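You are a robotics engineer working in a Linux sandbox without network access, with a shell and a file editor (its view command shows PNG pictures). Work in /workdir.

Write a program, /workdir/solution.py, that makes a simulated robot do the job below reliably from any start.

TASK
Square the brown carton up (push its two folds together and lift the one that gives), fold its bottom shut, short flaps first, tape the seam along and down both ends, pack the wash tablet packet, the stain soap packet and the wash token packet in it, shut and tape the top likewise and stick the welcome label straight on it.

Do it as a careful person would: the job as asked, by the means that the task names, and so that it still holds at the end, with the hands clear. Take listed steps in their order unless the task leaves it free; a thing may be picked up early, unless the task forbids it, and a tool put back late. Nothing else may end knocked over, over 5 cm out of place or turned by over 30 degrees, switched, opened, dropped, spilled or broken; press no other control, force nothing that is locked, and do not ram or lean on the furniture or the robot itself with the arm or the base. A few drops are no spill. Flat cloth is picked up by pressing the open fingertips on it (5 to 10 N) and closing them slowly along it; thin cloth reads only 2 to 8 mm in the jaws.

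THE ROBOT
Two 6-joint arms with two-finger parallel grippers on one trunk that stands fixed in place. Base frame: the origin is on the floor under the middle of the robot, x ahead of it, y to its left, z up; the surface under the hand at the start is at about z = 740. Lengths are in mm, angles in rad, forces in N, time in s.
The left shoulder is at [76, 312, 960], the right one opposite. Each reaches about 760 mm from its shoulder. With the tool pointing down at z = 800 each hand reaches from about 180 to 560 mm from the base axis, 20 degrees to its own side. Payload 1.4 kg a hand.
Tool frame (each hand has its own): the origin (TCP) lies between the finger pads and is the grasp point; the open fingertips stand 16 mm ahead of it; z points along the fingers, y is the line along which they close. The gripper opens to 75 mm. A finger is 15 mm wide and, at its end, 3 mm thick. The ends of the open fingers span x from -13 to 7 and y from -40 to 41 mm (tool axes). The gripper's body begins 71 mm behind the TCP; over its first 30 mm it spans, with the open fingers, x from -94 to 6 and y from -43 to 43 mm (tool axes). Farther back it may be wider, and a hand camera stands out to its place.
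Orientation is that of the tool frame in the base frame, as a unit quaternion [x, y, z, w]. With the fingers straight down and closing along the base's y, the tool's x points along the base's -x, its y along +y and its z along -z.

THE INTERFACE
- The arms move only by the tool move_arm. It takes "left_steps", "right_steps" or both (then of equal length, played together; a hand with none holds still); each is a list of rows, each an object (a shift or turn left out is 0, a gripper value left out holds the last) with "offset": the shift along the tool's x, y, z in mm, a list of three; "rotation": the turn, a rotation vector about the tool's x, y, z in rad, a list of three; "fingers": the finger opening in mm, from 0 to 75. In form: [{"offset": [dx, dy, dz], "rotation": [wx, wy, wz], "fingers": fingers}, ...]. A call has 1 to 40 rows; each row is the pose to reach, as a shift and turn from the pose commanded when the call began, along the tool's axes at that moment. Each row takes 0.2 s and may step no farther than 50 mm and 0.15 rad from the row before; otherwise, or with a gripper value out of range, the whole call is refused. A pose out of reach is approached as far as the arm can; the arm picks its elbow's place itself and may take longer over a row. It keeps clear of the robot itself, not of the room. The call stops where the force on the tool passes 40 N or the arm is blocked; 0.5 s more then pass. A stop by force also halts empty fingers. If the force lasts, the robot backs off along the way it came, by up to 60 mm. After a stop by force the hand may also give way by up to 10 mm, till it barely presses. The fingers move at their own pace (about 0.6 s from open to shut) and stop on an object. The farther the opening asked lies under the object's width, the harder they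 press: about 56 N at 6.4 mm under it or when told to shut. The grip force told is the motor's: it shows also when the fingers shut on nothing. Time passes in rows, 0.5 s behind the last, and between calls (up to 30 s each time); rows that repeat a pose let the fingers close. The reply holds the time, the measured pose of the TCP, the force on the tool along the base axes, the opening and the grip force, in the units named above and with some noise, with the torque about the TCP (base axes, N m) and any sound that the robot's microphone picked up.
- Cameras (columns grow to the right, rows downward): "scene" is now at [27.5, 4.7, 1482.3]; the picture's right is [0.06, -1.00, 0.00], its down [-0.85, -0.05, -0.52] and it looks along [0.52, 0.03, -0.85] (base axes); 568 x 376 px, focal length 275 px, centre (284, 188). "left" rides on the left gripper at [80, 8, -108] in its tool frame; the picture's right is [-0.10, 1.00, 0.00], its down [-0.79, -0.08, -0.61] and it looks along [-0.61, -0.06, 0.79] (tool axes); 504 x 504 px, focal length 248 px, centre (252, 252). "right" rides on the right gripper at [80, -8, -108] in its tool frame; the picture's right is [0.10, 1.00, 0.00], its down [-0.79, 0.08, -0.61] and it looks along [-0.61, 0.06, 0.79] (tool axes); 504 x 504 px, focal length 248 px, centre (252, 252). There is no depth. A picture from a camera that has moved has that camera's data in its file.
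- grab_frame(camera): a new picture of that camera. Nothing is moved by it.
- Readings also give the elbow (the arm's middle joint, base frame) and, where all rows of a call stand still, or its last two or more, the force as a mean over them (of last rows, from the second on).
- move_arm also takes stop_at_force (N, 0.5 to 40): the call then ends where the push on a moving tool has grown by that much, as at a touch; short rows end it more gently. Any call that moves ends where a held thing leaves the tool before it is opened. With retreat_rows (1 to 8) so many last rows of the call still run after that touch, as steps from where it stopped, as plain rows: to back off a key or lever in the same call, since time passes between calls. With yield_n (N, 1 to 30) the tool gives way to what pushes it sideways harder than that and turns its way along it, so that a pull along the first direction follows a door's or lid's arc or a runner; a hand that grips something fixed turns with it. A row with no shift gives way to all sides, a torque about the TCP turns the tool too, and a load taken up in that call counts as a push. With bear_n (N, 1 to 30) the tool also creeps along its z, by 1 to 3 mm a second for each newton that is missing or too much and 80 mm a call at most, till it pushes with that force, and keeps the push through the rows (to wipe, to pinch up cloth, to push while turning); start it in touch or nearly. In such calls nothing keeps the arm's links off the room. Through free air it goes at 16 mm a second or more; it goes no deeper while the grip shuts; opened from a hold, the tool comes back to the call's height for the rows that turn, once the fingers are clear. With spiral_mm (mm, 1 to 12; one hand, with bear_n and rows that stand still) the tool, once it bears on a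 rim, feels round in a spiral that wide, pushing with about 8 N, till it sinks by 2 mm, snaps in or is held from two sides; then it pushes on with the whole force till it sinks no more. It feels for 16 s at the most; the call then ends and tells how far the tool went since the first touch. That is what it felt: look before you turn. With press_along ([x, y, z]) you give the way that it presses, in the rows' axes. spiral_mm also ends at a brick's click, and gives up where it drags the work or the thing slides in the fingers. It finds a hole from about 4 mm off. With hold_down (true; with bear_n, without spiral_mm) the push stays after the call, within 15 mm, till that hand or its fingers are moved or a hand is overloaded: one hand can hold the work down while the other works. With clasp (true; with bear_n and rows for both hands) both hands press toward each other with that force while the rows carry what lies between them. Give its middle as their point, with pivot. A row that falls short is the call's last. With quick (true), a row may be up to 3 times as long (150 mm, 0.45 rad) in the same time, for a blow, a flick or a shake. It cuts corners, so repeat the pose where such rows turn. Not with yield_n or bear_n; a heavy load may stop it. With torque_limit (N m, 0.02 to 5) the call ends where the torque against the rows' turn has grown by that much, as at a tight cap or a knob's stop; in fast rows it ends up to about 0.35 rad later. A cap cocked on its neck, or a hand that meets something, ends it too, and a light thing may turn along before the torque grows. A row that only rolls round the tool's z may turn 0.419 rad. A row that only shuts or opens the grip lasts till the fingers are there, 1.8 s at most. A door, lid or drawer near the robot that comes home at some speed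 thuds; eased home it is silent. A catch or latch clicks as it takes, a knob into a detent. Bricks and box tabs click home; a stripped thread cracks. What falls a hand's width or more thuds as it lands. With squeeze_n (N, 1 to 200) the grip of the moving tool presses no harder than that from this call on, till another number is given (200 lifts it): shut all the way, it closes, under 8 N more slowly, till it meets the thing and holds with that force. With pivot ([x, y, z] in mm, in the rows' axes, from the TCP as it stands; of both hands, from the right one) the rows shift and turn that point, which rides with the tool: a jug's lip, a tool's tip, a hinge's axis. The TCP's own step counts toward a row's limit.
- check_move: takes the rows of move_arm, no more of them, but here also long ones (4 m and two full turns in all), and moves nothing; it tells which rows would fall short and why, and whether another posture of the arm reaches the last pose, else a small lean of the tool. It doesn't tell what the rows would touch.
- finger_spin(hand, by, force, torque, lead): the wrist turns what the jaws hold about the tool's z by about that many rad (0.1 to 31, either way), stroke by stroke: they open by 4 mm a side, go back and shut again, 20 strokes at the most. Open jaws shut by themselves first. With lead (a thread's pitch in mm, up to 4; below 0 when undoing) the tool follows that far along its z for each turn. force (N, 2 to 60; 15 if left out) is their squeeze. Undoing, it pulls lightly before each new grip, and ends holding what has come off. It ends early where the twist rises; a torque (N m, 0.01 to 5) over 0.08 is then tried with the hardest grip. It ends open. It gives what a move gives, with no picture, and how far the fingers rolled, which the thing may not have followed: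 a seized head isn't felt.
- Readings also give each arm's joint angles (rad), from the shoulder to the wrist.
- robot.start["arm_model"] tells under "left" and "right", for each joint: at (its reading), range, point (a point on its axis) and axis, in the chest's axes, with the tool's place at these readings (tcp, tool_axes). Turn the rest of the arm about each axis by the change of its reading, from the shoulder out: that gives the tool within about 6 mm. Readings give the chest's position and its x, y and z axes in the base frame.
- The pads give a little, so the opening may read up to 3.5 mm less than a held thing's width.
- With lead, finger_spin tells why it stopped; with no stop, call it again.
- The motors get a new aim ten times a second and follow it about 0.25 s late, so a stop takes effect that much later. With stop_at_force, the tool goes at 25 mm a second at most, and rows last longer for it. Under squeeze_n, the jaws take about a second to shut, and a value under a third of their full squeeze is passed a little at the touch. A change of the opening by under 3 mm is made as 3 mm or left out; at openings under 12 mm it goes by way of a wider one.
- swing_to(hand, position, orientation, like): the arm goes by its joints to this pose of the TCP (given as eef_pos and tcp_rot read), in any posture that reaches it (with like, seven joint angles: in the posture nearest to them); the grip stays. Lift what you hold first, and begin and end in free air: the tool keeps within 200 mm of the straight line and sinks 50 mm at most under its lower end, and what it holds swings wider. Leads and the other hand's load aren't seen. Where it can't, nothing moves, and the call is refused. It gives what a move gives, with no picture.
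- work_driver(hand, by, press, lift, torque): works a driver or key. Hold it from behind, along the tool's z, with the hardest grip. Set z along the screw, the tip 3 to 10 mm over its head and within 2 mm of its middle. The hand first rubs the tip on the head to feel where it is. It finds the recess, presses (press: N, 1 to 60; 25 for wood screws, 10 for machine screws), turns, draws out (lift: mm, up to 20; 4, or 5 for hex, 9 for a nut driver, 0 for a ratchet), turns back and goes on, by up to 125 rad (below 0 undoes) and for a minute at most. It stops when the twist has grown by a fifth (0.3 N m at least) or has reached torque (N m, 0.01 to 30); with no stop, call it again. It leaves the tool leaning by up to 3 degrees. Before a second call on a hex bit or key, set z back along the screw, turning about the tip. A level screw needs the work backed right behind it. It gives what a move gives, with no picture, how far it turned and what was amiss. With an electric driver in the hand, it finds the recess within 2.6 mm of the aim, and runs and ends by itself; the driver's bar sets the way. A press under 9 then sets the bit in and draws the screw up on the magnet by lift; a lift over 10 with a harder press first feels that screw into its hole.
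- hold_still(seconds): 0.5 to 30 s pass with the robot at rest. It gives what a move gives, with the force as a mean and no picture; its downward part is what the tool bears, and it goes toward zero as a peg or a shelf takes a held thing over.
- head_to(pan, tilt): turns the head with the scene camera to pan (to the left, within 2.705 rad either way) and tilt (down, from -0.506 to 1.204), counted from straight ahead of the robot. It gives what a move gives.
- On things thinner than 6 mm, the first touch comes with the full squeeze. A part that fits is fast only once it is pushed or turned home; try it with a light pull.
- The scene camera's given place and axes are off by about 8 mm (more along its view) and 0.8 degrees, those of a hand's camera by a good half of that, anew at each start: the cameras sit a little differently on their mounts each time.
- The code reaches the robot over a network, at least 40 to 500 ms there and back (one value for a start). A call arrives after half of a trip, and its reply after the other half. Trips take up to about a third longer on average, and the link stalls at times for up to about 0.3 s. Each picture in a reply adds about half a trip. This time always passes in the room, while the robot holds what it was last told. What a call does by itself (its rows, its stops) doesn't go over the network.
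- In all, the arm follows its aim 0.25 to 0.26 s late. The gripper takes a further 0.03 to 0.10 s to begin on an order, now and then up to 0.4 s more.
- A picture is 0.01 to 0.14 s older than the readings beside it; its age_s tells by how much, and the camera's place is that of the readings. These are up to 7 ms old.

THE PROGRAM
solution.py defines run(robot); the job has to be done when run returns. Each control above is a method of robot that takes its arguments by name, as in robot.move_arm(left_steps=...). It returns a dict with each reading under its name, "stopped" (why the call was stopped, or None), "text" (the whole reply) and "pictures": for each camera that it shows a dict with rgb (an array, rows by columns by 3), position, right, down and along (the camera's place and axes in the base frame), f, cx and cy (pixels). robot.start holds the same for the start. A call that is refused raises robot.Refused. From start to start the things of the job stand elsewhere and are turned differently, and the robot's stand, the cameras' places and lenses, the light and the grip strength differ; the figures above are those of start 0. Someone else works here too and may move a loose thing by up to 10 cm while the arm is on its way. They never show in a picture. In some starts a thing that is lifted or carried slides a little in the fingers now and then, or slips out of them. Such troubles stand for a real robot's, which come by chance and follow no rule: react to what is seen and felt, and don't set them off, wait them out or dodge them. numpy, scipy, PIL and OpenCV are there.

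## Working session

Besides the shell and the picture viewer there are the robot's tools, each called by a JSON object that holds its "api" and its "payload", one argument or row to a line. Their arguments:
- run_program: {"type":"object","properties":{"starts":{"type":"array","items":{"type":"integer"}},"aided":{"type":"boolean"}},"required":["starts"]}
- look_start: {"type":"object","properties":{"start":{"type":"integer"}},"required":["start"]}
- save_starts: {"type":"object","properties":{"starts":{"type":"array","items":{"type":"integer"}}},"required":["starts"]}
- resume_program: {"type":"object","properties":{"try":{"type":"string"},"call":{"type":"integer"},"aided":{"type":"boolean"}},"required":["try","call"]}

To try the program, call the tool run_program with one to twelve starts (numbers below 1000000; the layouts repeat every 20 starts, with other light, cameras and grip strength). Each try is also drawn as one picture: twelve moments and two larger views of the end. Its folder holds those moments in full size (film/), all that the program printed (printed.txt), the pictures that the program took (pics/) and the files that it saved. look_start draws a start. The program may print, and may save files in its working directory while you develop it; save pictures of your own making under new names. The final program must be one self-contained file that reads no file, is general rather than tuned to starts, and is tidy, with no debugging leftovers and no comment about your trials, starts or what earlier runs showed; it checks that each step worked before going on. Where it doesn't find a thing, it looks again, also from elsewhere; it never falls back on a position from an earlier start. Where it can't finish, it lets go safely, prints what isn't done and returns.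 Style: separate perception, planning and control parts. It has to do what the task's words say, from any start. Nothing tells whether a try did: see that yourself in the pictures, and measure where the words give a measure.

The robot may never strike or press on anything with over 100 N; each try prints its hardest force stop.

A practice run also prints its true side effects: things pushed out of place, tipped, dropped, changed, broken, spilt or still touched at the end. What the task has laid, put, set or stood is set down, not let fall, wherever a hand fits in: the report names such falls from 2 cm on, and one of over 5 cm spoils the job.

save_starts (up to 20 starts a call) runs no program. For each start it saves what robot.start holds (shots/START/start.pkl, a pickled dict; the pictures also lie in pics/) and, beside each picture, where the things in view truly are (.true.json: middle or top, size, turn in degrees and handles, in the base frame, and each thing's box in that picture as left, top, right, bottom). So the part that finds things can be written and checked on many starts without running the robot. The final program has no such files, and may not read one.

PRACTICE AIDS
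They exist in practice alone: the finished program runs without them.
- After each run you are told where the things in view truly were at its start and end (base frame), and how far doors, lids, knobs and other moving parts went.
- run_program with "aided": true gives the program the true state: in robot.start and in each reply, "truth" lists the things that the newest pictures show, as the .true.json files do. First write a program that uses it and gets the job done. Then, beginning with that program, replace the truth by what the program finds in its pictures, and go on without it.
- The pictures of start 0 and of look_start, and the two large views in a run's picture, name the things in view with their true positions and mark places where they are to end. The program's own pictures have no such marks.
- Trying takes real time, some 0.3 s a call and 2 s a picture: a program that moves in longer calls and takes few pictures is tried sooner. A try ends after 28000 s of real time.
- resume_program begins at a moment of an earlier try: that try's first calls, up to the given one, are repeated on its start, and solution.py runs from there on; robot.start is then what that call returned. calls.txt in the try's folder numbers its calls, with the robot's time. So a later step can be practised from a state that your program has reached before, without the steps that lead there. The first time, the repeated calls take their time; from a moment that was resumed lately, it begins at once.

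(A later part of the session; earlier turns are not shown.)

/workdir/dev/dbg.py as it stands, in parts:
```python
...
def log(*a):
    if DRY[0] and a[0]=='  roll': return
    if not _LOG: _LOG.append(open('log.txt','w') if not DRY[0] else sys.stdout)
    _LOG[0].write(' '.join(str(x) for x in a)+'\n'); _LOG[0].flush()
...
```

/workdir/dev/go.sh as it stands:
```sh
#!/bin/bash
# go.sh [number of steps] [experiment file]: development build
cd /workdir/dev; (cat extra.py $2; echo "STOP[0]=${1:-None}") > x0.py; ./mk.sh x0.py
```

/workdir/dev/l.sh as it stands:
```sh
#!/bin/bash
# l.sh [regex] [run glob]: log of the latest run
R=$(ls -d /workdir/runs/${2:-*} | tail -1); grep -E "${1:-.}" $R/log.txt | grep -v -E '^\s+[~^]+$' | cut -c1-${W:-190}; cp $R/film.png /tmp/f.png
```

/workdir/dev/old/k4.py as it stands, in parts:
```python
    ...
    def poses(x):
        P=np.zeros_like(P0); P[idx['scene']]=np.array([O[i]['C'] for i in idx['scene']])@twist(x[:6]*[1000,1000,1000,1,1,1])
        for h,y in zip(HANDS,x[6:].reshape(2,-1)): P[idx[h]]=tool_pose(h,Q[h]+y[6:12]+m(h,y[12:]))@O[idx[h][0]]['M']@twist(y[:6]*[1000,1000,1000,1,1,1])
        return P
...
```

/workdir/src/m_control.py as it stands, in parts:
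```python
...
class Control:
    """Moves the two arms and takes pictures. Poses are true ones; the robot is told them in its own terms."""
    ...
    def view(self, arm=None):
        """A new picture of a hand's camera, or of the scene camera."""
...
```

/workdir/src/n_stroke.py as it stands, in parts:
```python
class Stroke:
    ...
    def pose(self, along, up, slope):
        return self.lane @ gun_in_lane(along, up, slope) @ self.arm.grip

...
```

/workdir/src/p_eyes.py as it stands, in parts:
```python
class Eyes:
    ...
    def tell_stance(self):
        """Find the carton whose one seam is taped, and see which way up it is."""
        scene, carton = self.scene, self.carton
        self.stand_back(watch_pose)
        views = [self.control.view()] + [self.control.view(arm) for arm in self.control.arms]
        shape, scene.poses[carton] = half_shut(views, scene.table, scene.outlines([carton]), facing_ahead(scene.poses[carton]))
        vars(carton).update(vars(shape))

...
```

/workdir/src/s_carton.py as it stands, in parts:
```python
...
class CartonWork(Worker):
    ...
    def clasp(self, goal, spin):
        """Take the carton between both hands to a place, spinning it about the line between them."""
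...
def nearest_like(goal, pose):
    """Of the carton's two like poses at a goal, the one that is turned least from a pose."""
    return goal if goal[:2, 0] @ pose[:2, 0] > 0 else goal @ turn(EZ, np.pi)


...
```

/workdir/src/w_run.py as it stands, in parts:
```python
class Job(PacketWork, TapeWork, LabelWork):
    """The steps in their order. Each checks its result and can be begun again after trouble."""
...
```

```bash
cd /workdir/dev; for r in 099_start18 099_start19 099_start21 099_start20; do echo "## $r"; W=200 ./l.sh "==== |RAISE|HALT .*reach|HALT .*block|FAIL|GRIP|STANCE|LOST|FINAL" $r | cut -c1-210; done
```

```text
## 099_start18
==== STEP find the things #0
==== STEP make room #49
==== STEP square the carton up #65
==== STEP stand the carton up #117
==== STEP fold the bottom shut #138
==== STEP tape the bottom #252
GRIP [ 2.2  1.7 -2.2] 0.4 tilt 91.1 true 90
==== STEP turn the carton over #354
STANCE on flaps [390  36 -18] (array([387.5,  41.5, 866.4]), np.float64(-1.0))
STANCE on bottom [402  26  -3] (array([398.6,  31.5, 792.3]), np.float64(1.0))
==== STEP pack the wash tablet packet #378
==== STEP pack the stain soap packet #418
==== STEP pack the wash token packet #438
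==== STEP fold the top shut #460
RAISE a long flap has not stayed bent fold_long_flap:2458 < fold_shut:2400 < step:2989 < attempt:2747 < run:2994 < <module>:74 < _run_code:88 < _run_module_as_main:203
==== STEP tape the top #563
GRIP [ 3.4  2.  -2. ] 0.6 tilt 91.0 true 90
==== STEP put the tape gun back #653
==== STEP stick the label on #671
FINAL {'carton': ([404.0, 19.0, 792.0], -176.0), 'welcome label': ([390.0, 126.0, 845.0], -86.0), 'red tape gun': ([521.0, -476.0, 769.0], -27.0), 'label feeder': ([608.0, -255.0, 777.0], -73.0)}
## 099_start19
==== STEP find the things #0
==== STEP make room #49
==== STEP square the carton up #64
==== STEP stand the carton up #115
==== STEP fold the bottom shut #136
==== STEP tape the bottom #250
GRIP [-0.6 -0.5 -0. ] -1.3 tilt 89.0 true 90
==== STEP turn the carton over #357
STANCE on flaps [384  30 -10] (array([401.4,  35.6, 866.5]), np.float64(-1.0))
STANCE on flaps [385  38  -7] (array([406.5,  44.4, 866.5]), np.float64(-1.0))
STANCE on flaps [373 -14  20] (array([389.4,  -8.8, 866.5]), np.float64(-1.0))
STANCE on flaps [387  31  14] (array([401.7,  31. , 866.3]), np.float64(-1.0))
RAISE the carton does not turn over turn_over:2322 < step:2989 < attempt:2747 < run:2994 < <module>:74 < _run_code:88 < _run_module_as_main:203
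STANCE on flaps [391  32  17] (array([411. ,  33.4, 864.8]), np.float64(-1.0))
STANCE on flaps [400 -60  45] (array([415.3, -57.6, 864.4]), np.float64(-1.0))
STANCE on end [310  55   0] (array([362.8,  57.2, 853.5]), np.float64(0.0))
STANCE on end [313  58   4] (array([365.8,  64.2, 853.6]), np.float64(-0.0))
RAISE the carton does not turn over turn_over:2322 < step:2989 < attempt:2747 < run:2994 < <module>:74 < _run_code:88 < _run_module_as_main:203
STANCE on end [330  61   4] (array([382. ,  65.5, 853.5]), np.float64(0.0))
STANCE on bottom [346  65   2] (array([361.5,  65.7, 792.2]), np.float64(1.0))
==== STEP pack the wash tablet packet #537
==== STEP pack the stain soap packet #576
==== STEP pack the wash token packet #599
==== STEP fold the top shut #623
==== STEP tape the top #722
GRIP [-0.2 -0.6  0.2] -1.2 tilt 89.2 true 90
==== STEP put the tape gun back #811
==== STEP stick the label on #826
RAISE the label has stayed on its feeder peel_label:2676 < stick_label:2653 < step:2989 < attempt:2747 < run:2994 < <module>:74 < _run_code:88 < _run_module_as_main:203
RAISE the label has stayed on its feeder peel_label:2676 < stick_label:2653 < step:2989 < attempt:2747 < run:2994 < <module>:74 < _run_code:88 < _run_module_as_main:203
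RAISE the label has stayed on its feeder peel_label:2676 < stick_label:2653 < step:2989 < attempt:2747 < run:2994 < <module>:74 < _run_code:88 < _run_module_as_main:203
RAISE the label has stayed on its feeder peel_label:2676 < stick_label:2653 < step:2989 < attempt:2747 < run:2994 < <module>:74 < _run_code:88 < _run_module_as_main:203
FINAL {'carton': ([401.0, 137.0, 792.0], 9.0), 'welcome label': ([490.0, -211.0, 815.0], -100.0), 'red tape gun': ([354.0, -408.0, 769.0], 12.0), 'label feeder': ([515.0, -216.0, 777.0], -100.0)}
## 099_start21
==== STEP find the things #0
==== STEP make room #49
==== STEP square the carton up #95
==== STEP stand the carton up #146
==== STEP fold the bottom shut #168
==== STEP tape the bottom #279
GRIP [-2.7  0.3  0.2] -0.2 tilt 89.7 true 89
==== STEP turn the carton over #387
STANCE on flaps [383  34 -17] (array([387.5,  38.4, 866.5]), np.float64(-1.0))
STANCE on bottom [399  32   0] (array([401. ,  36.5, 792.2]), np.float64(1.0))
==== STEP pack the wash tablet packet #410
==== STEP pack the stain soap packet #454
==== STEP pack the wash token packet #477
==== STEP fold the top shut #498
==== STEP tape the top #597
GRIP [-2.2  0.4 -0. ] -0.1 tilt 90.7 true 89
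==== STEP put the tape gun back #687
==== STEP stick the label on #704
FINAL {'carton': ([447.0, 4.0, 792.0], -148.0), 'welcome label': ([425.0, 35.0, 845.0], -58.0), 'label feeder': ([490.0, -338.0, 777.0], -85.0), 'red tape gun': ([433.0, -517.0, 769.0], -7.0)}
## 099_start20
==== STEP find the things #0
==== STEP make room #49
==== STEP square the carton up #94
==== STEP stand the carton up #156
==== STEP fold the bottom shut #179
==== STEP tape the bottom #306
GRIP [-0.2 -1.5 -0.6] 0.6 tilt 90.7 true 90
==== STEP turn the carton over #407
STANCE on flaps [384  25 -18] (array([386. ,  29.2, 866.5]), np.float64(-1.0))
STANCE on flaps [383  25 -20] (array([384.1,  30.6, 866.4]), np.float64(-1.0))
STANCE on flaps [385  21 -17] (array([386.4,  27. , 866.4]), np.float64(-1.0))
STANCE on bottom [399  32   0] (array([399. ,  37.2, 792.3]), np.float64(1.0))
==== STEP pack the wash tablet packet #469
==== STEP pack the stain soap packet #512
==== STEP pack the wash token packet #533
==== STEP fold the top shut #554
==== STEP tape the top #650
GRIP [-0.6 -1.3 -1. ] 4.1 tilt 94.7 true 94
==== STEP put the tape gun back #740
==== STEP stick the label on #755
   HALT stopped in row 7 (right hand): the arm was blocked (hand on something outside); the commanded pose is now the measured one gap 90
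RAISE a move ended early: stopped in row 7 (right hand): the arm was blocked (hand on something outside); the commanded pose is now the measured one follow:1752 < clasp:2255 < shift_shut:2266 < stick_
FINAL {'carton': ([470.0, 74.0, 792.0], -72.0), 'welcome label': ([379.0, 39.0, 845.0], 17.0), 'red tape gun': ([425.0, -509.0, 769.0], -6.0), 'label feeder': ([592.0, -252.0, 777.0], -84.0)}
```

View /workdir/runs/099_start20/film.png

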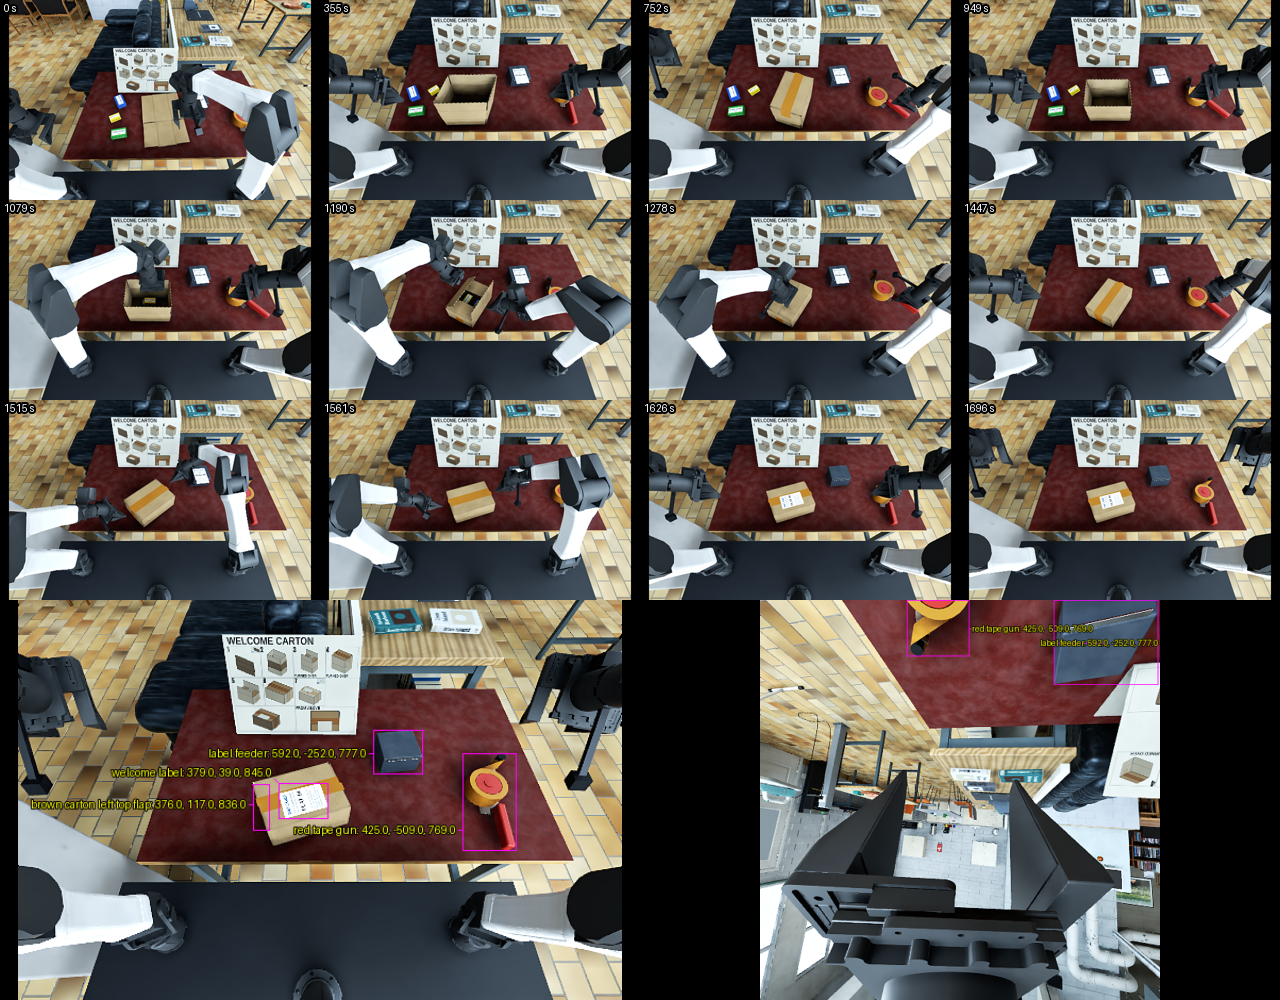

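```bash
cd /workdir/dev; W=150 ./l.sh "." 099_start19 | awk '/==== STEP turn the carton over/{f=1} f' | head -90; grep -n "def clasp_moves" -A32 ../src/i_moves.py
```

```text
==== STEP turn the carton over #357
STANCE on flaps [384  30 -10] (array([401.4,  35.6, 866.5]), np.float64(-1.0))
STEP clasp  
   #362 t676 l [403 144 898] lag [-2  2  1] F [-1  0  1] w 0.0 m0.40
      box [401  36 -12] z866 tilt0 up180 W87 BB=90 BT=2 FB=90 LB=93
   #363 t680 r [366 -82 900] lag [2 0 2] F [ 3  0 -1] w 0.0 m0.40
SEE #366 carton 1.67 [383  30 -10] [90 90 90 90 90] err [-18.4  -6.    1.6] z866 W87 BB=90 BT=2 FB=90 LB=93
   #367 t684 l [402 134 855] lag [1 2 2] F [0 1 1] w 0.0 m0.40
   #367 t684 r [367 -73 855] lag [2 0 3] F [0 0 2] w 0.0 m0.36
   #368 t685 l [400 132 850] lag [0 2 0] F [ 1  1 -1] w 0.0 m0.40
   #368 t685 r [365 -73 852] lag [1 0 2] F [0 0 1] w 0.0 m0.36
   #369 t687 l [397 110 850] lag [ 1  4 -2] F [1 0 1] w 0.0 m0.42
   #369 t687 r [370 -50 852] lag [ 0 -3 -1] F [-1 -2  1] w 0.0 m0.40
      box [401  32 -11] z866 tilt0 up180 W87 BB=90 FB=90 LB=93
   #370 t690 l [401 107 856] lag [ 21  26 -15] F [ 2 10  0] w 0.0 m0.41
   #370 t690 r [371 -48 854] lag [  4 -24 -30] F [ -4 -10   0] w 0.0 m0.40
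      box [401  32 -12] z866 tilt0 up180 W87 BB=90 FB=90 LB=93
   #372 t701 l [345 125 872] lag [ 1 -1  1] F [ 2  2 -1] w 0.0 m0.35
   #372 t701 r [350   0 927] lag [ 8  6 52] F [-2 -4 13] w 0.0 m0.47
      box [401  33 -12] z866 tilt0 up180 W87 BB=90 BT=4 FB=90 FT=-5 LB=93
   #373 t705 l [348 131 818] lag [5 5 2] F [-1  3  2] w 0.0 m0.35
   #373 t705 r [355   7 917] lag [11 12 97] F [-7 -7 25] w 0.0 m0.15
      box [407  43  -9] z866 tilt0 up180 W87 BB=90 BT=8 FB=90 FT=-11 LB=93
   #374 t707 l [349 163 808] lag [ 1 -1  2] F [-1  0  0] w 0.0 m0.41
   #374 t707 r [353 -18 913] lag [  3  27 107] F [-8  3 29] w 0.0 m0.22
      box [404  26  -9] z868 tilt1 up179 W87 BB=90 FB=90 LB=93
   #375 t709 l [346 173 850] lag [-2 -1 -1] F [ 0 -4  1] w 0.0 m0.42
   #375 t709 r [353 -45 921] lag [ 3  9 70] F [-3 -3 19] w 0.0 m0.35
      box [400   2  -9] z879 tilt12 up168 W87 BB=90 FB=90 LB=93
   #376 t713 r [ 297 -301 1007] lag [-1  1  0] F [-1  1 -2] w 0.0 m0.28
      box [407  44  -9] z867 tilt0 up180 W87 BB=90 BT=2 FB=90 LB=93
   #377 t718 l [ 297  300 1008] lag [ 0  0 -1] F [ 1 -2 -1] w 0.0 m0.28
      box [406  44  -9] z867 tilt0 up180 W87 BB=90 BT=2 FB=90 LB=93
STANCE on flaps [385  38  -7] (array([406.5,  44.4, 866.5]), np.float64(-1.0))
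STEP clasp  
   #381 t725 l [401 152 898] lag [2 1 0] F [-3 -2  0] w 0.0 m0.40
   #382 t729 r [371 -77 900] lag [ 1 -2  2] F [-1  0  1] w 0.0 m0.43
SEE #385 carton 1.64 [393  44  -8] [90 90 90 90 90] err [-13.5  -0.6   1.2] z867 W87 BB=90 BT=2 FB=90 LB=93
   #386 t733 l [410 148 854] lag [3 1 1] F [-1  0  1] w 0.0 m0.40
   #386 t733 r [378 -60 854] lag [ 0 -1  1] F [ 0 -2  1] w 0.0 m0.42
      box [407  44  -9] z867 tilt0 up180 W87 BB=90 BT=2 FB=90 LB=93
   #387 t734 l [408 147 853] lag [3 2 2] F [-1  0  1] w 0.0 m0.40
   #387 t734 r [380 -59 853] lag [ 2 -1  2] F [ 0 -1  2] w 0.0 m0.42
   #388 t736 l [406 124 851] lag [ 2  3 -1] F [ 2  2 -1] w 0.0 m0.40
   #388 t736 r [382 -38 851] lag [ 0 -4 -2] F [-1 -1 -1] w 0.0 m0.45
      box [407  46  -9] z867 tilt0 up180 W87 BB=90 BT=2 FB=90 LB=93
   #389 t739 l [408 121 855] lag [ 17  26 -16] F [1 9 0] w 0.0 m0.39
   #389 t739 r [384 -35 854] lag [  7 -28 -30] F [ 0 -8 -3] w 0.0 m0.46
   #391 t751 l [369 130 923] lag [16 -2 52] F [ 2  2 11] w 0.0 m0.16
   #391 t751 r [357   7 922] lag [ 6  6 46] F [-2 -3 10] w 0.0 m0.45
      box [408  57 -10] z866 tilt0 up180 W87 BB=90 BT=5 FB=90 FT=-2 LB=93
   #392 t754 l [373 138 917] lag [ 20   7 102] F [-14   7  33] w 0.0 m-0.01
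   #392 t754 r [358  13 916] lag [ 6 11 95] F [-7 -7 23] w 0.0 m0.17
      box [411  64 -10] z866 tilt0 up180 W87 BB=90 BT=10 FB=90 FT=-8 LB=93
   #393 t756 l [359 169 808] lag [ 0 -1  1] F [-1 -2  1] w 0.0 m0.42
   #393 t756 r [355 -12 910] lag [ -2  26 104] F [-8  2 29] w 0.0 m0.22
      box [410  47 -10] z870 tilt3 up177 W87 BB=90 FB=90 LB=93
   #394 t758 l [359 178 850] lag [-1 -2 -1] F [ 0  1 -2] w 0.0 m0.44
   #394 t758 r [353 -40 916] lag [-4  8 65] F [-3 -2 16] w 0.0 m0.36
      box [406  22 -10] z881 tilt13 up167 W87 BB=90 FB=90 LB=93
   #395 t762 r [ 300 -300 1005] lag [ 2  2 -3] F [ 0  2 -2] w 0.0 m0.29
      box [389  -9  20] z866 tilt0 up180 W87 BB=90 FB=90 LB=92
   #396 t767 l [ 298  299 1008] lag [ 1 -1 -1] F [ 0 -1  1] w 0.0 m0.29
STANCE on flaps [373 -14  20] (array([389.4,  -8.8, 866.5]), np.float64(-1.0))
STEP clasp  
   #400 t775 l [334  92 898] lag [ 0 -1  1] F [2 2 1] w 0.0 m0.44
      box [389  -9  20] z867 tilt0 up180 W87 BB=90 FB=90 LB=92
   #401 t778 r [ 412 -123  898] lag [ 1 -1  1] F [ 2 -1  0] w 0.0 m0.45
      box [390  -9  20] z866 tilt0 up180 W87 BB=90 FB=90 LB=92
SEE #404 carton 1.59 [373  -8  16] [90 90 90 90 90] err [-16.4   0.2  -3.2] z867 W87 BB=90 FB=90 LB=92
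   #405 t782 l [343  91 853] lag [-1 -1  1] F [-2  0  0] w 0.0 m0.42
   #405 t782 r [ 404 -109  855] lag [1 0 2] F [ 1 -1  1] w 0.0 m0.51
      box [389  -9  20] z867 tilt0 up180 W87 BB=90 FB=90 LB=92
   #406 t784 l [348  70 852] lag [-3  4 -1] F [ 0  2 -1] w 0.0 m0.44
   #406 t784 r [400 -87 855] lag [ 5 -4  2] F [ 1 -2  2] w 0.0 m0.47
      box [390  -6  18] z867 tilt0 up180 W87 BB=90 FB=90 LB=92
   #407 t787 l [350  67 853] lag [-13  22 -25] F [-3 11  0] w 0.0 m0.43
   #407 t787 r [402 -85 859] lag [ 33 -30  -9] F [ 3 -8  0] w 0.0 m0.47
      box [391  -7  18] z867 tilt0 up180 W87 BB=90 FB=90 LB=92
   #409 t798 l [353 132 871] lag [ 0 -1  1] F [-3 -2  1] w 0.0 m0.37
   #409 t798 r [362   6 944] lag [18  3 67] F [-1 -6 15] w 0.0 m0.14
      box [389  15  15] z866 tilt0 up180 W87 BB=90 BT=7 FB=90 FT=-10 LB=92
   #410 t802 l [352 132 817] lag [-1 -1  2] F [-1 -1  1] w 0.0 m0.37
   #410 t802 r [361  15 933] lag [ 15  12 111] F [-6 -4 24] w 0.0 m-0.07
      box [394  33  15] z864 tilt2 up178 W87 BB=90 BT=3 FB=90 FT=-22 LB=92 RT=2
   #411 t804 l [360 169 807] lag [ 0 -2  1] F [ 2  1 -2] w 0.0 m0.45
   #411 t804 r [384 -16 916] lag [ 35  21 110] F [ 1  3 24] w 0.0 m-0.02
      box [397  34  15] z868 tilt4 up176 W87 BB=90 FB=90 FT=-22 LB=92
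   #412 t806 l [360 180 849] lag [-1 -1 -2] F [ 0 -1 -1] w 0.0 m0.46
   #412 t806 r [386 -38 922] lag [38  9 71] F [ 6  3 13] w 0.0 m0.20
146:def clasp_moves(arms, carton, start, goal, spin):
147-    """Hold the carton between both hands, by the walls that face left and right, and take it from start to goal.
148-
149-    On the way it spins about the line between the hands, its near side going up; that line goes through its centre of
150-    gravity, which lies toward the open flaps. Also returns its balls on the way.
151-    """
152-    quarter = turn(EZ, -np.round(yaw_of(start if spin else blend(start, goal, 0.5)) / (np.pi / 2)) * np.pi / 2)
153-    half = (LONG if abs(quarter[0, 1]) > 0.5 else SHORT) / 2 + BOARD
154-    axis = carry(inv(quarter), place(carton.middle())) + carry(turn(EY, -spin), 14 * EZ) * (spin != 0)
155-    u = np.r_[0, np.linspace(0, 1, 3 + int(abs(spin) / 0.4)), 1]
156-    balls = carry_balls(turn(EY, spin * u) @ shift(-axis) @ inv(quarter), carton.balls())
157-    lift = -balls[..., 2].min(1)
158-    lift[1:-1] = np.minimum(lift[1:-1] + 55, lift.max() + 24) if spin else lift[1:-1] + 6
159-    axes = blend(start, goal, u) @ quarter @ shift(axis[0] * (1 - u), 0, lift)
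160-    order = np.r_[0, 0, np.arange(len(u)), -1, -1]
161-    apart, above = np.r_[36, 26, 0 * u, 26, 36], np.r_[45, np.zeros(len(u) + 2), 45]
162-    moves = []
163-    for arm in arms:
164-        tilts = [11, 5, 17, 24] if spin else [50, 35, 65]
165-        first, tilt, toward = grid(np.arange(-180, 180, 15) if spin else [-30, 0, 30], tilts, [-30, 0, 30, 60, 90] if spin else [0, 15, 30])
166-        slant = turn(EY, -toward * DEG) @ turn(EX, arm.side * tilt * DEG) @ turn(EY, toward * DEG)
167-        hands = slant @ turn(EY, first * DEG + spin * u[order]) @ turn(EX, -arm.side * np.pi / 2) @ DOWN @ inv(TIP)
168-        tips = axes[order] @ shift(0, arm.side * (half + apart), above)
169-        paths = (moved_to(axes[-1], place(tips)) if spin else tips) @ hands
170-        moves.append(Move(arm, paths, np.abs(tilt[:, 0] - tilts[0]) / 60, room=10))
171-    return moves, np.concatenate([carry_balls(T, b) for T, b in zip(axes, balls)])
172-
173-
174-def truing_moves(arms, route, corners):
175-    """Each hand holds an upright short flap by its edge; along a route they turn the end walls through some angles."""
176-    tilt, = grid(np.arange(-40, 41, 10))
177-    grips = turn(EZ, np.pi / 2 - corners) @ turn(EY, tilt * DEG) @ DOWN
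178-    edges = [route @ ACROSS @ shift(0, arm.side * (LONG + BOARD) / 2, ON_FLAPS + SHORT_HINGE + FLAP - 10) for arm in arms]
```

```bash
cd /workdir/dev; W=150 ./l.sh "." 099_start20 | awk '/==== STEP turn the carton over/{f=1} f' | grep -v -E "^   #.* [lr] .*xxxx" | head -48; echo; W=150 ./l.sh "." 099_start21 | awk '/==== STEP turn the carton over/{f=1} f' | head -34
```

```text
==== STEP turn the carton over #407
STANCE on flaps [384  25 -18] (array([386. ,  29.2, 866.5]), np.float64(-1.0))
STEP clasp  
   #412 t775 l [419 136 899] lag [-1  3  2] F [-1 -1  0] w 0.0 m0.41
      box [386  29 -16] z866 tilt0 up180 W87 BB=90 FB=90 LB=95
   #413 t778 r [350 -85 898] lag [ 2 -1  0] F [0 0 1] w 0.0 m0.28
SEE #416 carton 1.67 [390  25 -16] [90 90 90 90 90] err [ 3.6 -4.6  0.8] z866 W87 BB=90 FB=90 LB=95
   #417 t782 l [418 128 856] lag [0 3 4] F [0 0 0] w 0.0 m0.41
   #417 t782 r [361 -77 850] lag [-1 -1 -2] F [-2  0  1] w 0.0 m0.22
   #418 t784 l [418 123 851] lag [0 2 3] F [-1  0  1] w 0.0 m0.41
   #418 t784 r [362 -75 853] lag [ 0 -1 -2] F [-1  2 -2] w 0.0 m0.20
   #419 t785 l [411 102 850] lag [ 0  3 -2] F [3 2 0] w 0.0 m0.44
   #419 t785 r [367 -52 851] lag [-1 -2 -1] F [-1 -1  1] w 0.0 m0.34
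      box [387  30 -16] z866 tilt0 up180 W87 BB=90 FB=90 LB=95
   #420 t788 l [413 100 856] lag [ 25  27 -14] F [-1  6  0] w 0.0 m0.43
   #420 t788 r [368 -49 854] lag [-11 -21 -30] F [ -2 -10   0] w 0.0 m0.34
      box [388  31 -17] z866 tilt0 up180 W87 BB=90 FB=90 LB=95
   #422 t800 l [395  93 933] lag [14 -1 61] F [ 2 -2 15] w 0.0 m0.18
   #422 t800 r [390 -31 924] lag [ 3  3 51] F [ 0  0 13] w 0.0 m0.17
      box [389  44 -17] z866 tilt0 up180 W87 BB=90 BT=2 FB=90 LB=94
   #423 t804 l [393  99 931] lag [ 11   4 114] F [-4  3 31] w 0.0 m-0.00
   #423 t804 r [387 -32 923] lag [ -1   2 104] F [-3 -2 26] w 0.0 m-0.01
      box [389  46 -17] z866 tilt0 up180 W87 BB=90 BT=3 FB=90 FT=-2 LB=94
   #424 t806 l [410 143 916] lag [ 24   9 110] F [ 2  2 24] w 0.0 m0.00
   #424 t806 r [393 -71 808] lag [-3  4  2] F [-1  1 -1] w 0.0 m0.32
      box [397  69 -17] z877 tilt9 up171 W87 BB=90 BT=4 FB=90 LB=94
   #425 t808 l [393 145 879] lag [ 7  1 27] F [-1  0  1] w 0.0 m0.30
   #425 t808 r [394 -82 850] lag [-3  2 -1] F [ 1  1 -1] w 0.0 m0.33
      box [384  31 -17] z866 tilt0 up180 W87 BB=90 FB=90 LB=94
   #426 t813 l [ 303  297 1015] lag [ 0 -2 -1] F [3 0 0] w 0.0 m0.22
   #427 t817 r [ 317 -298 1005] lag [0 3 0] F [ 2 -3  1] w 0.0 m0.31
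STANCE on flaps [383  25 -20] (array([384.1,  30.6, 866.4]), np.float64(-1.0))
STEP clasp  
   #431 t824 l [421 134 897] lag [0 1 0] F [0 0 1] w 0.0 m0.41
   #432 t828 r [346 -83 899] lag [ 1 -1  1] F [-1  0  0] w 0.0 m0.32
SEE #435 carton 1.72 [388  26 -17] [90 90 90 90 90] err [ 3.3 -4.4  0.5] z866 W87 BB=90 FB=90 LB=94
   #436 t832 l [420 127 855] lag [2 1 3] F [-1  1  0] w 0.0 m0.41
   #436 t832 r [357 -75 851] lag [ 0 -2 -2] F [-2  0  1] w 0.0 m0.24
   #437 t833 l [416 127 850] lag [1 2 0] F [0 0 0] w 0.0 m0.41
   #437 t833 r [358 -73 853] lag [ 1 -1 -1] F [-1  0  0] w 0.0 m0.22
   #438 t834 l [417 126 851] lag [ 0  3 -2] F [ 0  0 -1] w 0.0 m0.41
   #438 t834 r [357 -73 853] lag [ 1 -1  0] F [-1  0  0] w 0.0 m0.21
   #439 t836 l [412 105 849] lag [ 1  4 -3] F [ 3  2 -1] w 0.0 m0.44
   #439 t836 r [365 -50 852] lag [ 0 -1  0] F [ 0 -2  1] w 0.0 m0.38
      box [385  33 -18] z866 tilt0 up180 W87 BB=90 FB=90 LB=94
   #440 t839 l [413 102 855] lag [ 26  27 -14] F [ 3 10 -1] w 0.0 m0.44
   #440 t839 r [364 -47 854] lag [-11 -20 -30] F [-4 -8  0] w 0.0 m0.36
      box [386  33 -18] z866 tilt0 up180 W87 BB=90 FB=90 LB=94

==== STEP turn the carton over #387
STANCE on flaps [383  34 -17] (array([387.5,  38.4, 866.5]), np.float64(-1.0))
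STEP clasp  
   #392 t639 l [416 146 897] lag [-1  3 -1] F [0 0 0] w 0.0 m0.37
      box [387  38 -16] z867 tilt0 up180 W87 BB=90 BT=2 FB=90 LB=92
   #393 t642 r [351 -74 900] lag [2 1 2] F [0 0 1] w 0.0 m0.33
SEE #396 carton 1.74 [388  36 -15] [90 90 90 90 90] err [ 0.6 -2.8  0.6] z867 W87 BB=90 BT=2 FB=90 LB=92
   #397 t646 l [416 137 855] lag [1 2 2] F [0 0 0] w 0.0 m0.37
   #397 t646 r [362 -64 852] lag [ 1  1 -1] F [-1 -1  2] w 0.0 m0.37
   #398 t647 l [411 115 851] lag [ 3  4 -2] F [ 2  3 -1] w 0.0 m0.38
   #398 t647 r [368 -42 852] lag [ 0 -2  0] F [-3 -2 -1] w 0.0 m0.42
      box [389  41 -15] z867 tilt0 up180 W87 BB=90 BT=2 FB=90 LB=92
   #399 t649 l [412 112 855] lag [ 25  27 -14] F [ 5 10 -1] w 0.0 m0.38
   #399 t649 r [368 -40 854] lag [ -2 -17 -25] F [-4 -9 -1] w 0.0 m0.42
      box [389  41 -15] z867 tilt0 up180 W87 BB=90 FB=90 LB=92
   #401 t661 l [393 113 867] lag [11 17 -6] F [ 0 10  0] w 0.0 m0.35
   #401 t661 r [393 -47 864] lag [  7 -14  -4] F [  1 -10  -1] w 0.0 m0.32
      box [403  37 180] z849 tilt5 up5 W87 BB=90 FB=90 LB=92
   #402 t664 l [392 113 810] lag [ 9 17 -7] F [-1  8  0] w 0.0 m0.36
   #402 t664 r [391 -47 810] lag [  5 -14  -4] F [ -1 -10   0] w 0.0 m0.32
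      box [400  36 179] z794 tilt1 up1 W87 BB=90 FB=90 LB=92
   #403 t666 l [385 135 807] lag [-2 -1  1] F [-1 -1  1] w 0.0 m0.37
   #403 t666 r [394 -72 804] lag [-2  1 -2] F [0 0 0] w 0.0 m0.28
      box [401  37 180] z792 tilt0 up0 W87 BB=90 FB=90 LB=90
   #404 t668 l [385 145 849] lag [-2  0 -3] F [ 3  1 -1] w 0.0 m0.37
   #404 t668 r [396 -81 849] lag [ 0  1 -2] F [-1  1 -2] w 0.0 m0.27
   #405 t671 r [ 302 -304 1013] lag [ 2 -1  0] F [ 3 -1  1] w 0.0 m0.23
   #406 t676 l [ 298  296 1013] lag [ 0 -1 -2] F [0 0 0] w 0.0 m0.22
STANCE on bottom [399  32   0] (array([401. ,  36.5, 792.2]), np.float64(1.0))
CK 7-turn 410
   cpu 8
==== STEP pack the wash tablet packet #410
STEP turn_by_flap 
   #412 t686 l [402 107 949] lag [-5 -1 -1] F [-2  2 -2] w 49.6 m0.62
```

```bash
cd /workdir/dev; sed -n 150,260p dbg.py; cat extra.py; cat mk.sh; grep "^CK" ../runs/099_start20/log.txt | tr '\n' ' '; echo; grep "^CK" ../runs/099_start19/log.txt | tr '\n' ' '
```

```text
        if not DRY[0]: log('STEP',name,*[getattr(x,'name','') for x in a])
        r=f(s,*a)
        if ck: checkpoint(s,name)
        return r
    setattr(Job,name,g)
def checkpoint(job,name):
    if not DRY[0]: job.control.note(job.control.robot.hold_still(seconds=.5)); v=job.eyes.views; job.eyes.views=[]; save_job(job,name); job.eyes.views=v
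for n in 'slide_flat true_up fold_short_flaps fold_long_flap fetch_gun turn_by_flap shift_shut peel_label'.split(): _stepped(n,1)
for n in 'lift_fold tip_up clasp park drag_packet carry_low hold_flaps_down lay_strip put_back lower_in lay_label smooth_label recover'.split(): _stepped(n,0)
_gg=Eyes.gauge_grip
def _g(s,arm):
    g=arm.grip; _gg(s,arm); e=inv(g)@arm.grip
    if not DRY[0]: log('GRIP',place(e),'%.1f'%(rotvec(e)[1]/DEG),'tilt %.1f'%(np.arccos((arm.pose()@inv(arm.grip))[2,2])/DEG),'true',s.control.robot.recent.get('red tape gun',{}).get('tilt'))
Eyes.gauge_grip=_g
_ts=Eyes.tell_stance
def _t2(s):
    _ts(s)
    if not DRY[0]:
        T=carton_from_truth(s.control.robot.fresh())[0]; log('STANCE',s.carton.stance,xyy(s.scene.poses[s.carton]),T is not None and (place(T),T[2,2].round(2)))
Eyes.tell_stance=_t2
_roll=Stroke.roll
def _r(s,along,up,slope,push=(0,0),**k):
    n=len(s.control.sounds)
    try: _roll(s,along,up,slope,push,**k)
    finally: log('  roll',s.at(),np.round((along,up,slope)),push,s.control.sounds[n:])
Stroke.roll=_r
_T=Trouble.__init__
def _ti(s,*a):
    import traceback
    _T(s,*a)
    if not DRY[0] or os.environ.get('V'): log('RAISE',*a,' < '.join('%s:%d'%(f.name,f.lineno) for f in traceback.extract_stack()[-2::-1] if f.name not in('g','_logged','_upd','_r'))[:150])
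Trouble.__init__=_ti
STOP=[None]; AFTER={}
def run(robot):
    job,done=begin(robot); steps=job.steps(); job.eyes.views=[]
    job.n=getattr(job,'n',0)
    while job.n<len(steps):
        name=steps[job.n][0]; log('==== STEP',name,'#%d'%CALLS[0]); t0=time.process_time()
        def step(f=steps[job.n][1]):
            try: f()
            except Trouble: raise
            except Exception as e:
                import traceback; log('FAIL',name,''.join(traceback.format_exception(e)[-6:])); raise
        try:
            if not job.attempt(name,step): break
            if name in AFTER: AFTER[name](job)
        except Exception as e:
            import traceback; log('FAIL',name,''.join(traceback.format_exception(e)[-6:])); return
        job.n+=1; checkpoint(job,'%d-%s'%(job.n,name.split()[0])); log('   cpu %.0f'%(time.process_time()-t0))
        if job.n==STOP[0]: return
    job.withdraw(); print('Not done: '+steps[job.n][0] if job.n<len(steps) else 'Done.')
    job.control.view(); log('FINAL',{k:(v['centre'],v.get('yaw')) for k,v in job.control.robot.truth.items() if 'label' in k or 'packet' in k or 'gun' in k or k=='carton'})

def peek(job,arm,target,frm,dist=250):
    """look at a point of the carton (lane frame) from about a direction"""
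    lane=facing_ahead(job.scene.poses[job.carton])@job.carton.middle()@LANE; t=carry(lane,target); d=lane[:3,:3]@unit(frm)
    q=np.random.default_rng(1).uniform(JOINT_LOW+.15,JOINT_HIGH-.15,(150000,6)); q[:,0]=np.random.default_rng(2).uniform(-1,1.5,len(q)); q=q[joint_margin(q)>.12]
    E=arm.pose(q)@view_axis(arm); s=t-place(E); r=np.linalg.norm(s,axis=1); s=unit(s)
    c=np.arccos(np.clip(-s@d,-1,1))+np.abs(r-dist)/400+3*np.maximum(0,np.arccos((s*E[:,:3,2]).sum(1))-.3)
    o=np.argsort(c)[:600]; o=o[clearance(arm.balls(q[o]),job.scene.blocks(),arm.other.hiding())>35]
    log('peek',c[o[0]],r[o[0]],-s[o[0]]@lane[:3,:3])
    job.control.travel(arm,arm.pose(q[o[0]])); job.control.view(arm)
def ends(job):
    job.eyes.stand_back(rest_pose); job.control.view()
    for t,f in(([110,0,-20],[.5,-.8,.5]),([-110,0,-20],[-.5,-.8,.4])):
        try: peek(job,job.left,t,f)
        except Trouble as e: log('peek',e)
def ends2(job):
    job.eyes.stand_back(rest_pose); job.control.view()
    for a,t,f in((job.right,[-110,0,-40],[-.6,.8,.5]),(job.right,[-110,0,-40],[-.8,.2,.8]),(job.left,[110,0,-40],[.6,-.7,.4])):
        try: peek(job,a,t,f,220)
        except Trouble as e: log('peek',e)
#!/bin/bash
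cat /workdir/src/[a-y]_*.py /workdir/dev/dbg.py /workdir/dev/$1 > /workdir/solution.py; cd /workdir; python3 -m py_compile solution.py
CK 1-find 49 CK 2-make 94 CK slide_flat 118 CK 3-square 156 CK 4-stand 179 CK turn_by_flap 196 CK true_up 214 CK fold_short_flaps 235 CK turn_by_flap 249 CK fold_long_flap 278 CK fold_long_flap 305 CK 5-fold 306 CK fetch_gun 328 CK 6-tape 407 CK 7-turn 469 CK turn_by_flap 487 CK 8-pack 512 CK 9-pack 533 CK 10-pack 554 CK fold_short_flaps 578 CK turn_by_flap 593 CK fold_long_flap 622 CK fold_long_flap 649 CK 11-fold 650 CK fetch_gun 659 CK 12-tape 740 CK 13-put 755 CK shift_shut 793 CK shift_shut 811 CK peel_label 827 CK 14-stick 856 
CK 1-find 49 CK 2-make 64 CK slide_flat 77 CK 3-square 115 CK 4-stand 136 CK true_up 158 CK fold_short_flaps 180 CK turn_by_flap 196 CK fold_long_flap 223 CK fold_long_flap 249 CK 5-fold 250 CK fetch_gun 277 CK 6-tape 357 CK 7-turn 537 CK turn_by_flap 553 CK 8-pack 576 CK 9-pack 599 CK 10-pack 623 CK fold_short_flaps 646 CK turn_by_flap 663 CK fold_long_flap 691 CK fold_long_flap 721 CK 11-fold 722 CK fetch_gun 731 CK 12-tape 811 CK 13-put 826 CK shift_shut 844 CK shift_shut 861 CK shift_shut 878 CK shift_shut 894 CK shift_shut 911 
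```

```bash
cd /workdir/dev; W=150 ./l.sh "." 099_start19 | awk '/==== STEP stick the label/{f=1} f' | grep -v "^      box" | sed -n '22,75p'; ls ../runs/099_start19/pics | tail -32 | tr '\n' ' '
```

```text
   #840 t1673 r [425 -51 832] lag [-2 -1 -5] F [-3  0 -2] w 0.0 m0.37
SEE #843 carton 1.57 [ 407   58 -179] [89 79 93 86 90] err [-15.7  -2.9   1.5] z792 W87 BT=90 FT=90 LB=90 LT=92
CK shift_shut 844
STEP shift_shut 
STEP clasp  
   #845 t1679 l [404 173 838] lag [-2  1  0] F [-3 -2  0] w 0.0 m0.79
   #846 t1680 r [409 -57 836] lag [ 0 -1 -1] F [4 1 0] w 0.0 m0.72
SEE #849 carton 1.71 [ 406   58 -180] [88 83 93 86 90] err [-17.2  -3.4   0.6] z792 W87 BT=90 FT=90 LB=90 LT=92
   #850 t1684 l [406 163 794] lag [1 1 2] F [0 0 1] w 0.0 m0.79
   #850 t1684 r [408 -48 795] lag [ 2 -2  3] F [0 0 1] w 0.0 m0.75
   #851 t1686 l [406 161 792] lag [0 1 2] F [-4  0  1] w 0.0 m0.80
   #851 t1686 r [404 -46 792] lag [ 0 -1  3] F [1 0 0] w 0.0 m0.76
   #852 t1687 l [408 140 791] lag [ 2  4 -1] F [1 1 0] w 0.0 m0.80
   #852 t1687 r [404 -25 791] lag [-2 -5 -1] F [-3 -2  0] w 0.0 m0.74
   #853 t1690 l [407 137 792] lag [  9  29 -21] F [ 1 10 -1] w 0.0 m0.80
   #853 t1690 r [404 -22 794] lag [  0 -37 -29] F [ -2 -10   0] w 0.0 m0.74
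   #854 t1692 l [392 140 801] lag [  9  29 -23] F [ 3 10 -4] w 0.0 m0.63
   #854 t1692 r [401 -19 794] lag [  3 -36 -28] F [ -2 -10  -1] w 0.0 m0.60
   #855 t1694 l [392 140 800] lag [  8  29 -18] F [-1 11  2] w 0.0 m0.63
   #855 t1694 r [401 -19 793] lag [  3 -36 -22] F [ -3 -11   2] w 0.0 m0.60
   #856 t1697 l [372 160 790] lag [ 1  0 -2] F [ 1 -1 -3] w 0.0 m0.60
   #856 t1697 r [421 -42 792] lag [-1 -1  0] F [-2  0  0] w 0.0 m0.60
   #857 t1698 l [367 170 834] lag [-1  0 -3] F [ 1  0 -1] w 0.0 m0.63
   #857 t1698 r [421 -51 832] lag [-3  0 -5] F [-3 -1  0] w 0.0 m0.57
SEE #860 carton 1.67 [ 401   57 -175] [88 83 93 85 90] err [-15.6  -5.    0.5] z792 W87 BT=90 FT=90 LT=92
CK shift_shut 861
STEP shift_shut 
STEP clasp  
   #862 t1704 l [391 171 837] lag [-1  0  0] F [-3 -2  1] w 0.0 m0.84
   #863 t1705 r [410 -57 835] lag [-1  0 -2] F [0 1 0] w 0.0 m0.69
SEE #866 carton 1.69 [ 399   57 -175] [88 83 93 83 90] err [-17.4  -4.5   0.5] z792 W87 BT=90 FT=90 LT=92
   #867 t1709 l [392 162 793] lag [1 1 1] F [0 1 1] w 0.0 m0.83
   #867 t1709 r [409 -46 796] lag [1 0 4] F [-1  0  0] w 0.0 m0.71
   #868 t1710 l [392 161 793] lag [2 1 2] F [0 0 0] w 0.0 m0.83
   #868 t1710 r [406 -47 791] lag [-1 -1  2] F [-3 -2  1] w 0.0 m0.71
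   #869 t1712 l [394 141 791] lag [ 1  6 -1] F [-2  4  1] w 0.0 m0.83
   #869 t1712 r [405 -23 793] lag [-1 -3  1] F [ 1 -1  1] w 0.0 m0.71
   #870 t1715 l [394 139 792] lag [  4  30 -23] F [-1 10 -1] w 0.0 m0.82
   #870 t1715 r [405 -21 795] lag [  6 -34 -25] F [-1 -9 -2] w 0.0 m0.70
   #871 t1717 l [389 140 802] lag [  6  28 -23] F [ 2 10 -4] w 0.0 m0.61
   #871 t1717 r [404 -19 794] lag [  5 -37 -27] F [ -4 -11   0] w 0.0 m0.59
   #872 t1718 l [389 140 801] lag [  6  29 -18] F [-2 10  2] w 0.0 m0.61
   #872 t1718 r [404 -19 794] lag [  5 -37 -21] F [ -3 -11   2] w 0.0 m0.59
   #873 t1722 l [370 161 792] lag [ 1  0 -1] F [ 2 -1 -2] w 0.0 m0.58
   #873 t1722 r [422 -40 793] lag [-1  0  1] F [-1  0  0] w 0.0 m0.58
   #874 t1723 l [365 170 833] lag [-2  0 -4] F [ 0  0 -2] w 0.0 m0.61
   #874 t1723 r [423 -49 832] lag [-2  1 -5] F [-2 -1 -1] w 0.0 m0.56
SEE #877 carton 1.67 [ 400   57 -174] [88 83 93 82 90] err [-15.4  -5.1   0.2] z792 W87 BT=90 FT=90 LT=92
CK shift_shut 878
STEP shift_shut 
STEP clasp  
   #879 t1728 l [387 169 837] lag [-2 -1  0] F [-2  0  1] w 0.0 m0.83
   #880 t1730 r [412 -55 835] lag [ 0  2 -2] F [ 5  2 -2] w 0.0 m0.67
SEE #883 carton 1.70 [ 398   61 -175] [88 84 93 83 90] err [-18.3  -0.5  -1. ] z792 W87 BT=90 FT=90 LT=92
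964_left.json 964_left.png 965_right.json 965_right.png 966_scene.json 966_scene.png 968_scene.json 968_scene.png 969_right.json 969_right.png 971_right.json 971_right.png 976_right.json 976_right.png 983_right.json 983_right.png 985_scene.json 985_scene.png 986_left.json 986_left.png 987_right.json 987_right.png 988_scene.json 988_scene.png 990_scene.json 990_scene.png 991_right.json 991_right.png 993_right.json 993_right.png 998_right.json 998_right.png 
```

```bash
cd /workdir/dev; cat > x1.py <<'E'
_p2=Control.play
def _chunked(s,rows,fingers=None,**o):
    n=len(next(iter(rows.values())))
    if n<14 or len(rows)<2 or sys._getframe(2).f_code.co_name!='clasp': return _p2(s,rows,fingers,**o)
    for i in range(0,n,4):
        _p2(s,{a:r[i:i+4] for a,r in rows.items()},fingers,**o)
        log('      z axes',*[(a.pose()[:3,2]*100).round() for a in rows],'x',*[(a.pose()[:3,0]*100).round() for a in rows])
        if i in (8,20): s.view()
        if s.halted: break
    return n
Control.play=_chunked
def _once(s):
    s.eyes.tell_stance(); s.clasp(nearest_like(s.stations.flipping,s.scene.poses[s.carton]),np.pi); s.eyes.tell_stance()
Job.turn_over=_once
E
./go.sh 7 x1.py
```

```text
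(no output)
```

{"api": "resume_program", "payload": {
  "try": "099_start20",
  "call": 407,
  "aided": true
}}

```text
start 20: the program ran to its end; ended at 835 s after 37 calls; force stops 0; side effects: none; picture: runs/100_start20/film.png
truly, at the start (base frame, mm): brown carton middle [422.0, -38.0, 742.0], turned 7.0 degrees; wash tablet packet middle [613.0, 256.0, 758.0], turned -152.0 degrees; brown carton inside top [427.0, -82.0, 818.0], turned 7.0 degrees; stain soap packet middle [381.0, 224.0, 755.0], turned -80.0 degrees; wash token packet middle [487.0, 267.0, 755.0], turned -64.0 degrees; welcome label middle [566.0, -255.0, 815.0], turned -84.0 degrees; brown carton left bottom flap middle [396.0, -126.0, 748.0], turned to 0.0 degrees (shut 90.0, open 0.0); brown carton left wall middle [387.0, -42.0, 748.0], turned to 2.0 degrees (shut 90.0, open 0.0); brown carton front bottom flap middle [432.0, -126.0, 742.0], turned to 0.0 degrees (shut 90.0, open 0.0); brown carton left top flap middle [377.0, 42.0, 748.0], turned to 0.0 degrees (shut 90.0, open 0.0); brown carton front top flap middle [412.0, 50.0, 742.0], turned to 0.0 degrees (shut 90.0, open 0.0); brown carton back bottom flap middle [581.0, -109.0, 751.0], turned to 0.0 degrees (shut 90.0, open 0.0); brown carton back wall middle [571.0, -21.0, 751.0], turned to 178.0 degrees (shut 90.0, open 0.0); label feeder middle [592.0, -252.0, 777.0], turned -84.0 degrees; brown carton back top flap middle [560.0, 67.0, 751.0], turned to 0.0 degrees (shut 90.0, open 0.0); brown carton right top flap middle [596.0, 67.0, 744.0], turned to -0.0 degrees (shut 90.0, open 0.0)
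truly, at the end (base frame, mm): brown carton middle [360.0, -40.0, 866.0], turned -17.0 degrees; wash tablet packet middle [477.0, 404.0, 758.0], turned -153.0 degrees; brown carton inside top [383.0, 33.0, 911.0], turned -17.0 degrees; stain soap packet middle [358.0, 360.0, 755.0], turned -81.0 degrees; wash token packet middle [500.0, 282.0, 755.0], turned -50.0 degrees; welcome label middle [566.0, -255.0, 815.0], turned -84.0 degrees; brown carton left bottom flap middle [315.0, 53.0, 910.0], turned to 94.4 degrees (shut 90.0, open 0.0); brown carton back wall middle [411.0, 105.0, 866.0], turned to 92.6 degrees (shut 90.0, open 0.0); brown carton back bottom flap middle [400.0, 68.0, 917.0], turned to 90.3 degrees (shut 90.0, open 0.0); brown carton left wall middle [279.0, 66.0, 866.0], turned to 87.4 degrees (shut 90.0, open 0.0); brown carton front bottom flap middle [371.0, -3.0, 917.0], turned to 90.2 degrees (shut 90.0, open 0.0); red tape gun middle [423.0, -491.0, 769.0], turned 39.0 degrees; brown carton back top flap middle [411.0, 104.0, 778.0], turned to 1.2 degrees (shut 90.0, open 0.0); brown carton left top flap middle [280.0, 65.0, 782.0], turned to 1.3 degrees (shut 90.0, open 0.0); brown carton front top flap middle [360.0, -39.0, 778.0], turned to 0.7 degrees (shut 90.0, open 0.0); label feeder middle [592.0, -252.0, 777.0], turned -84.0 degrees
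truly, parts that move: brown carton left bottom flap turns from 90 (shut) to 0 (open) degrees: 0 at the start, -0.6 to 164.1 on the way, 94.4 at the end; brown carton left wall turns from 90 (shut) to 0 (open) degrees: 2 at the start, 2 to 135 on the way, 87.4 at the end; brown carton front bottom flap turns from 90 (shut) to 0 (open) degrees: 0 at the start, -0.8 to 90.4 on the way, 90.2 at the end; brown carton left top flap turns from 90 (shut) to 0 (open) degrees: 0 at the start, 0 to 3.7 on the way, 1.3 at the end; brown carton front top flap turns from 90 (shut) to 0 (open) degrees: 0 at the start, -2.1 to 3.6 on the way, 0.7 at the end; brown carton back bottom flap turns from 90 (shut) to 0 (open) degrees: 0 at the start, -2.6 to 90.4 on the way, 90.3 at the end; brown carton back wall turns from 90 (shut) to 0 (open) degrees: 178 at the start, 45 to 178 on the way, 92.6 at the end; brown carton back top flap turns from 90 (shut) to 0 (open) degrees: 0 at the start, -2.8 to 4.4 on the way, 1.2 at the end
```

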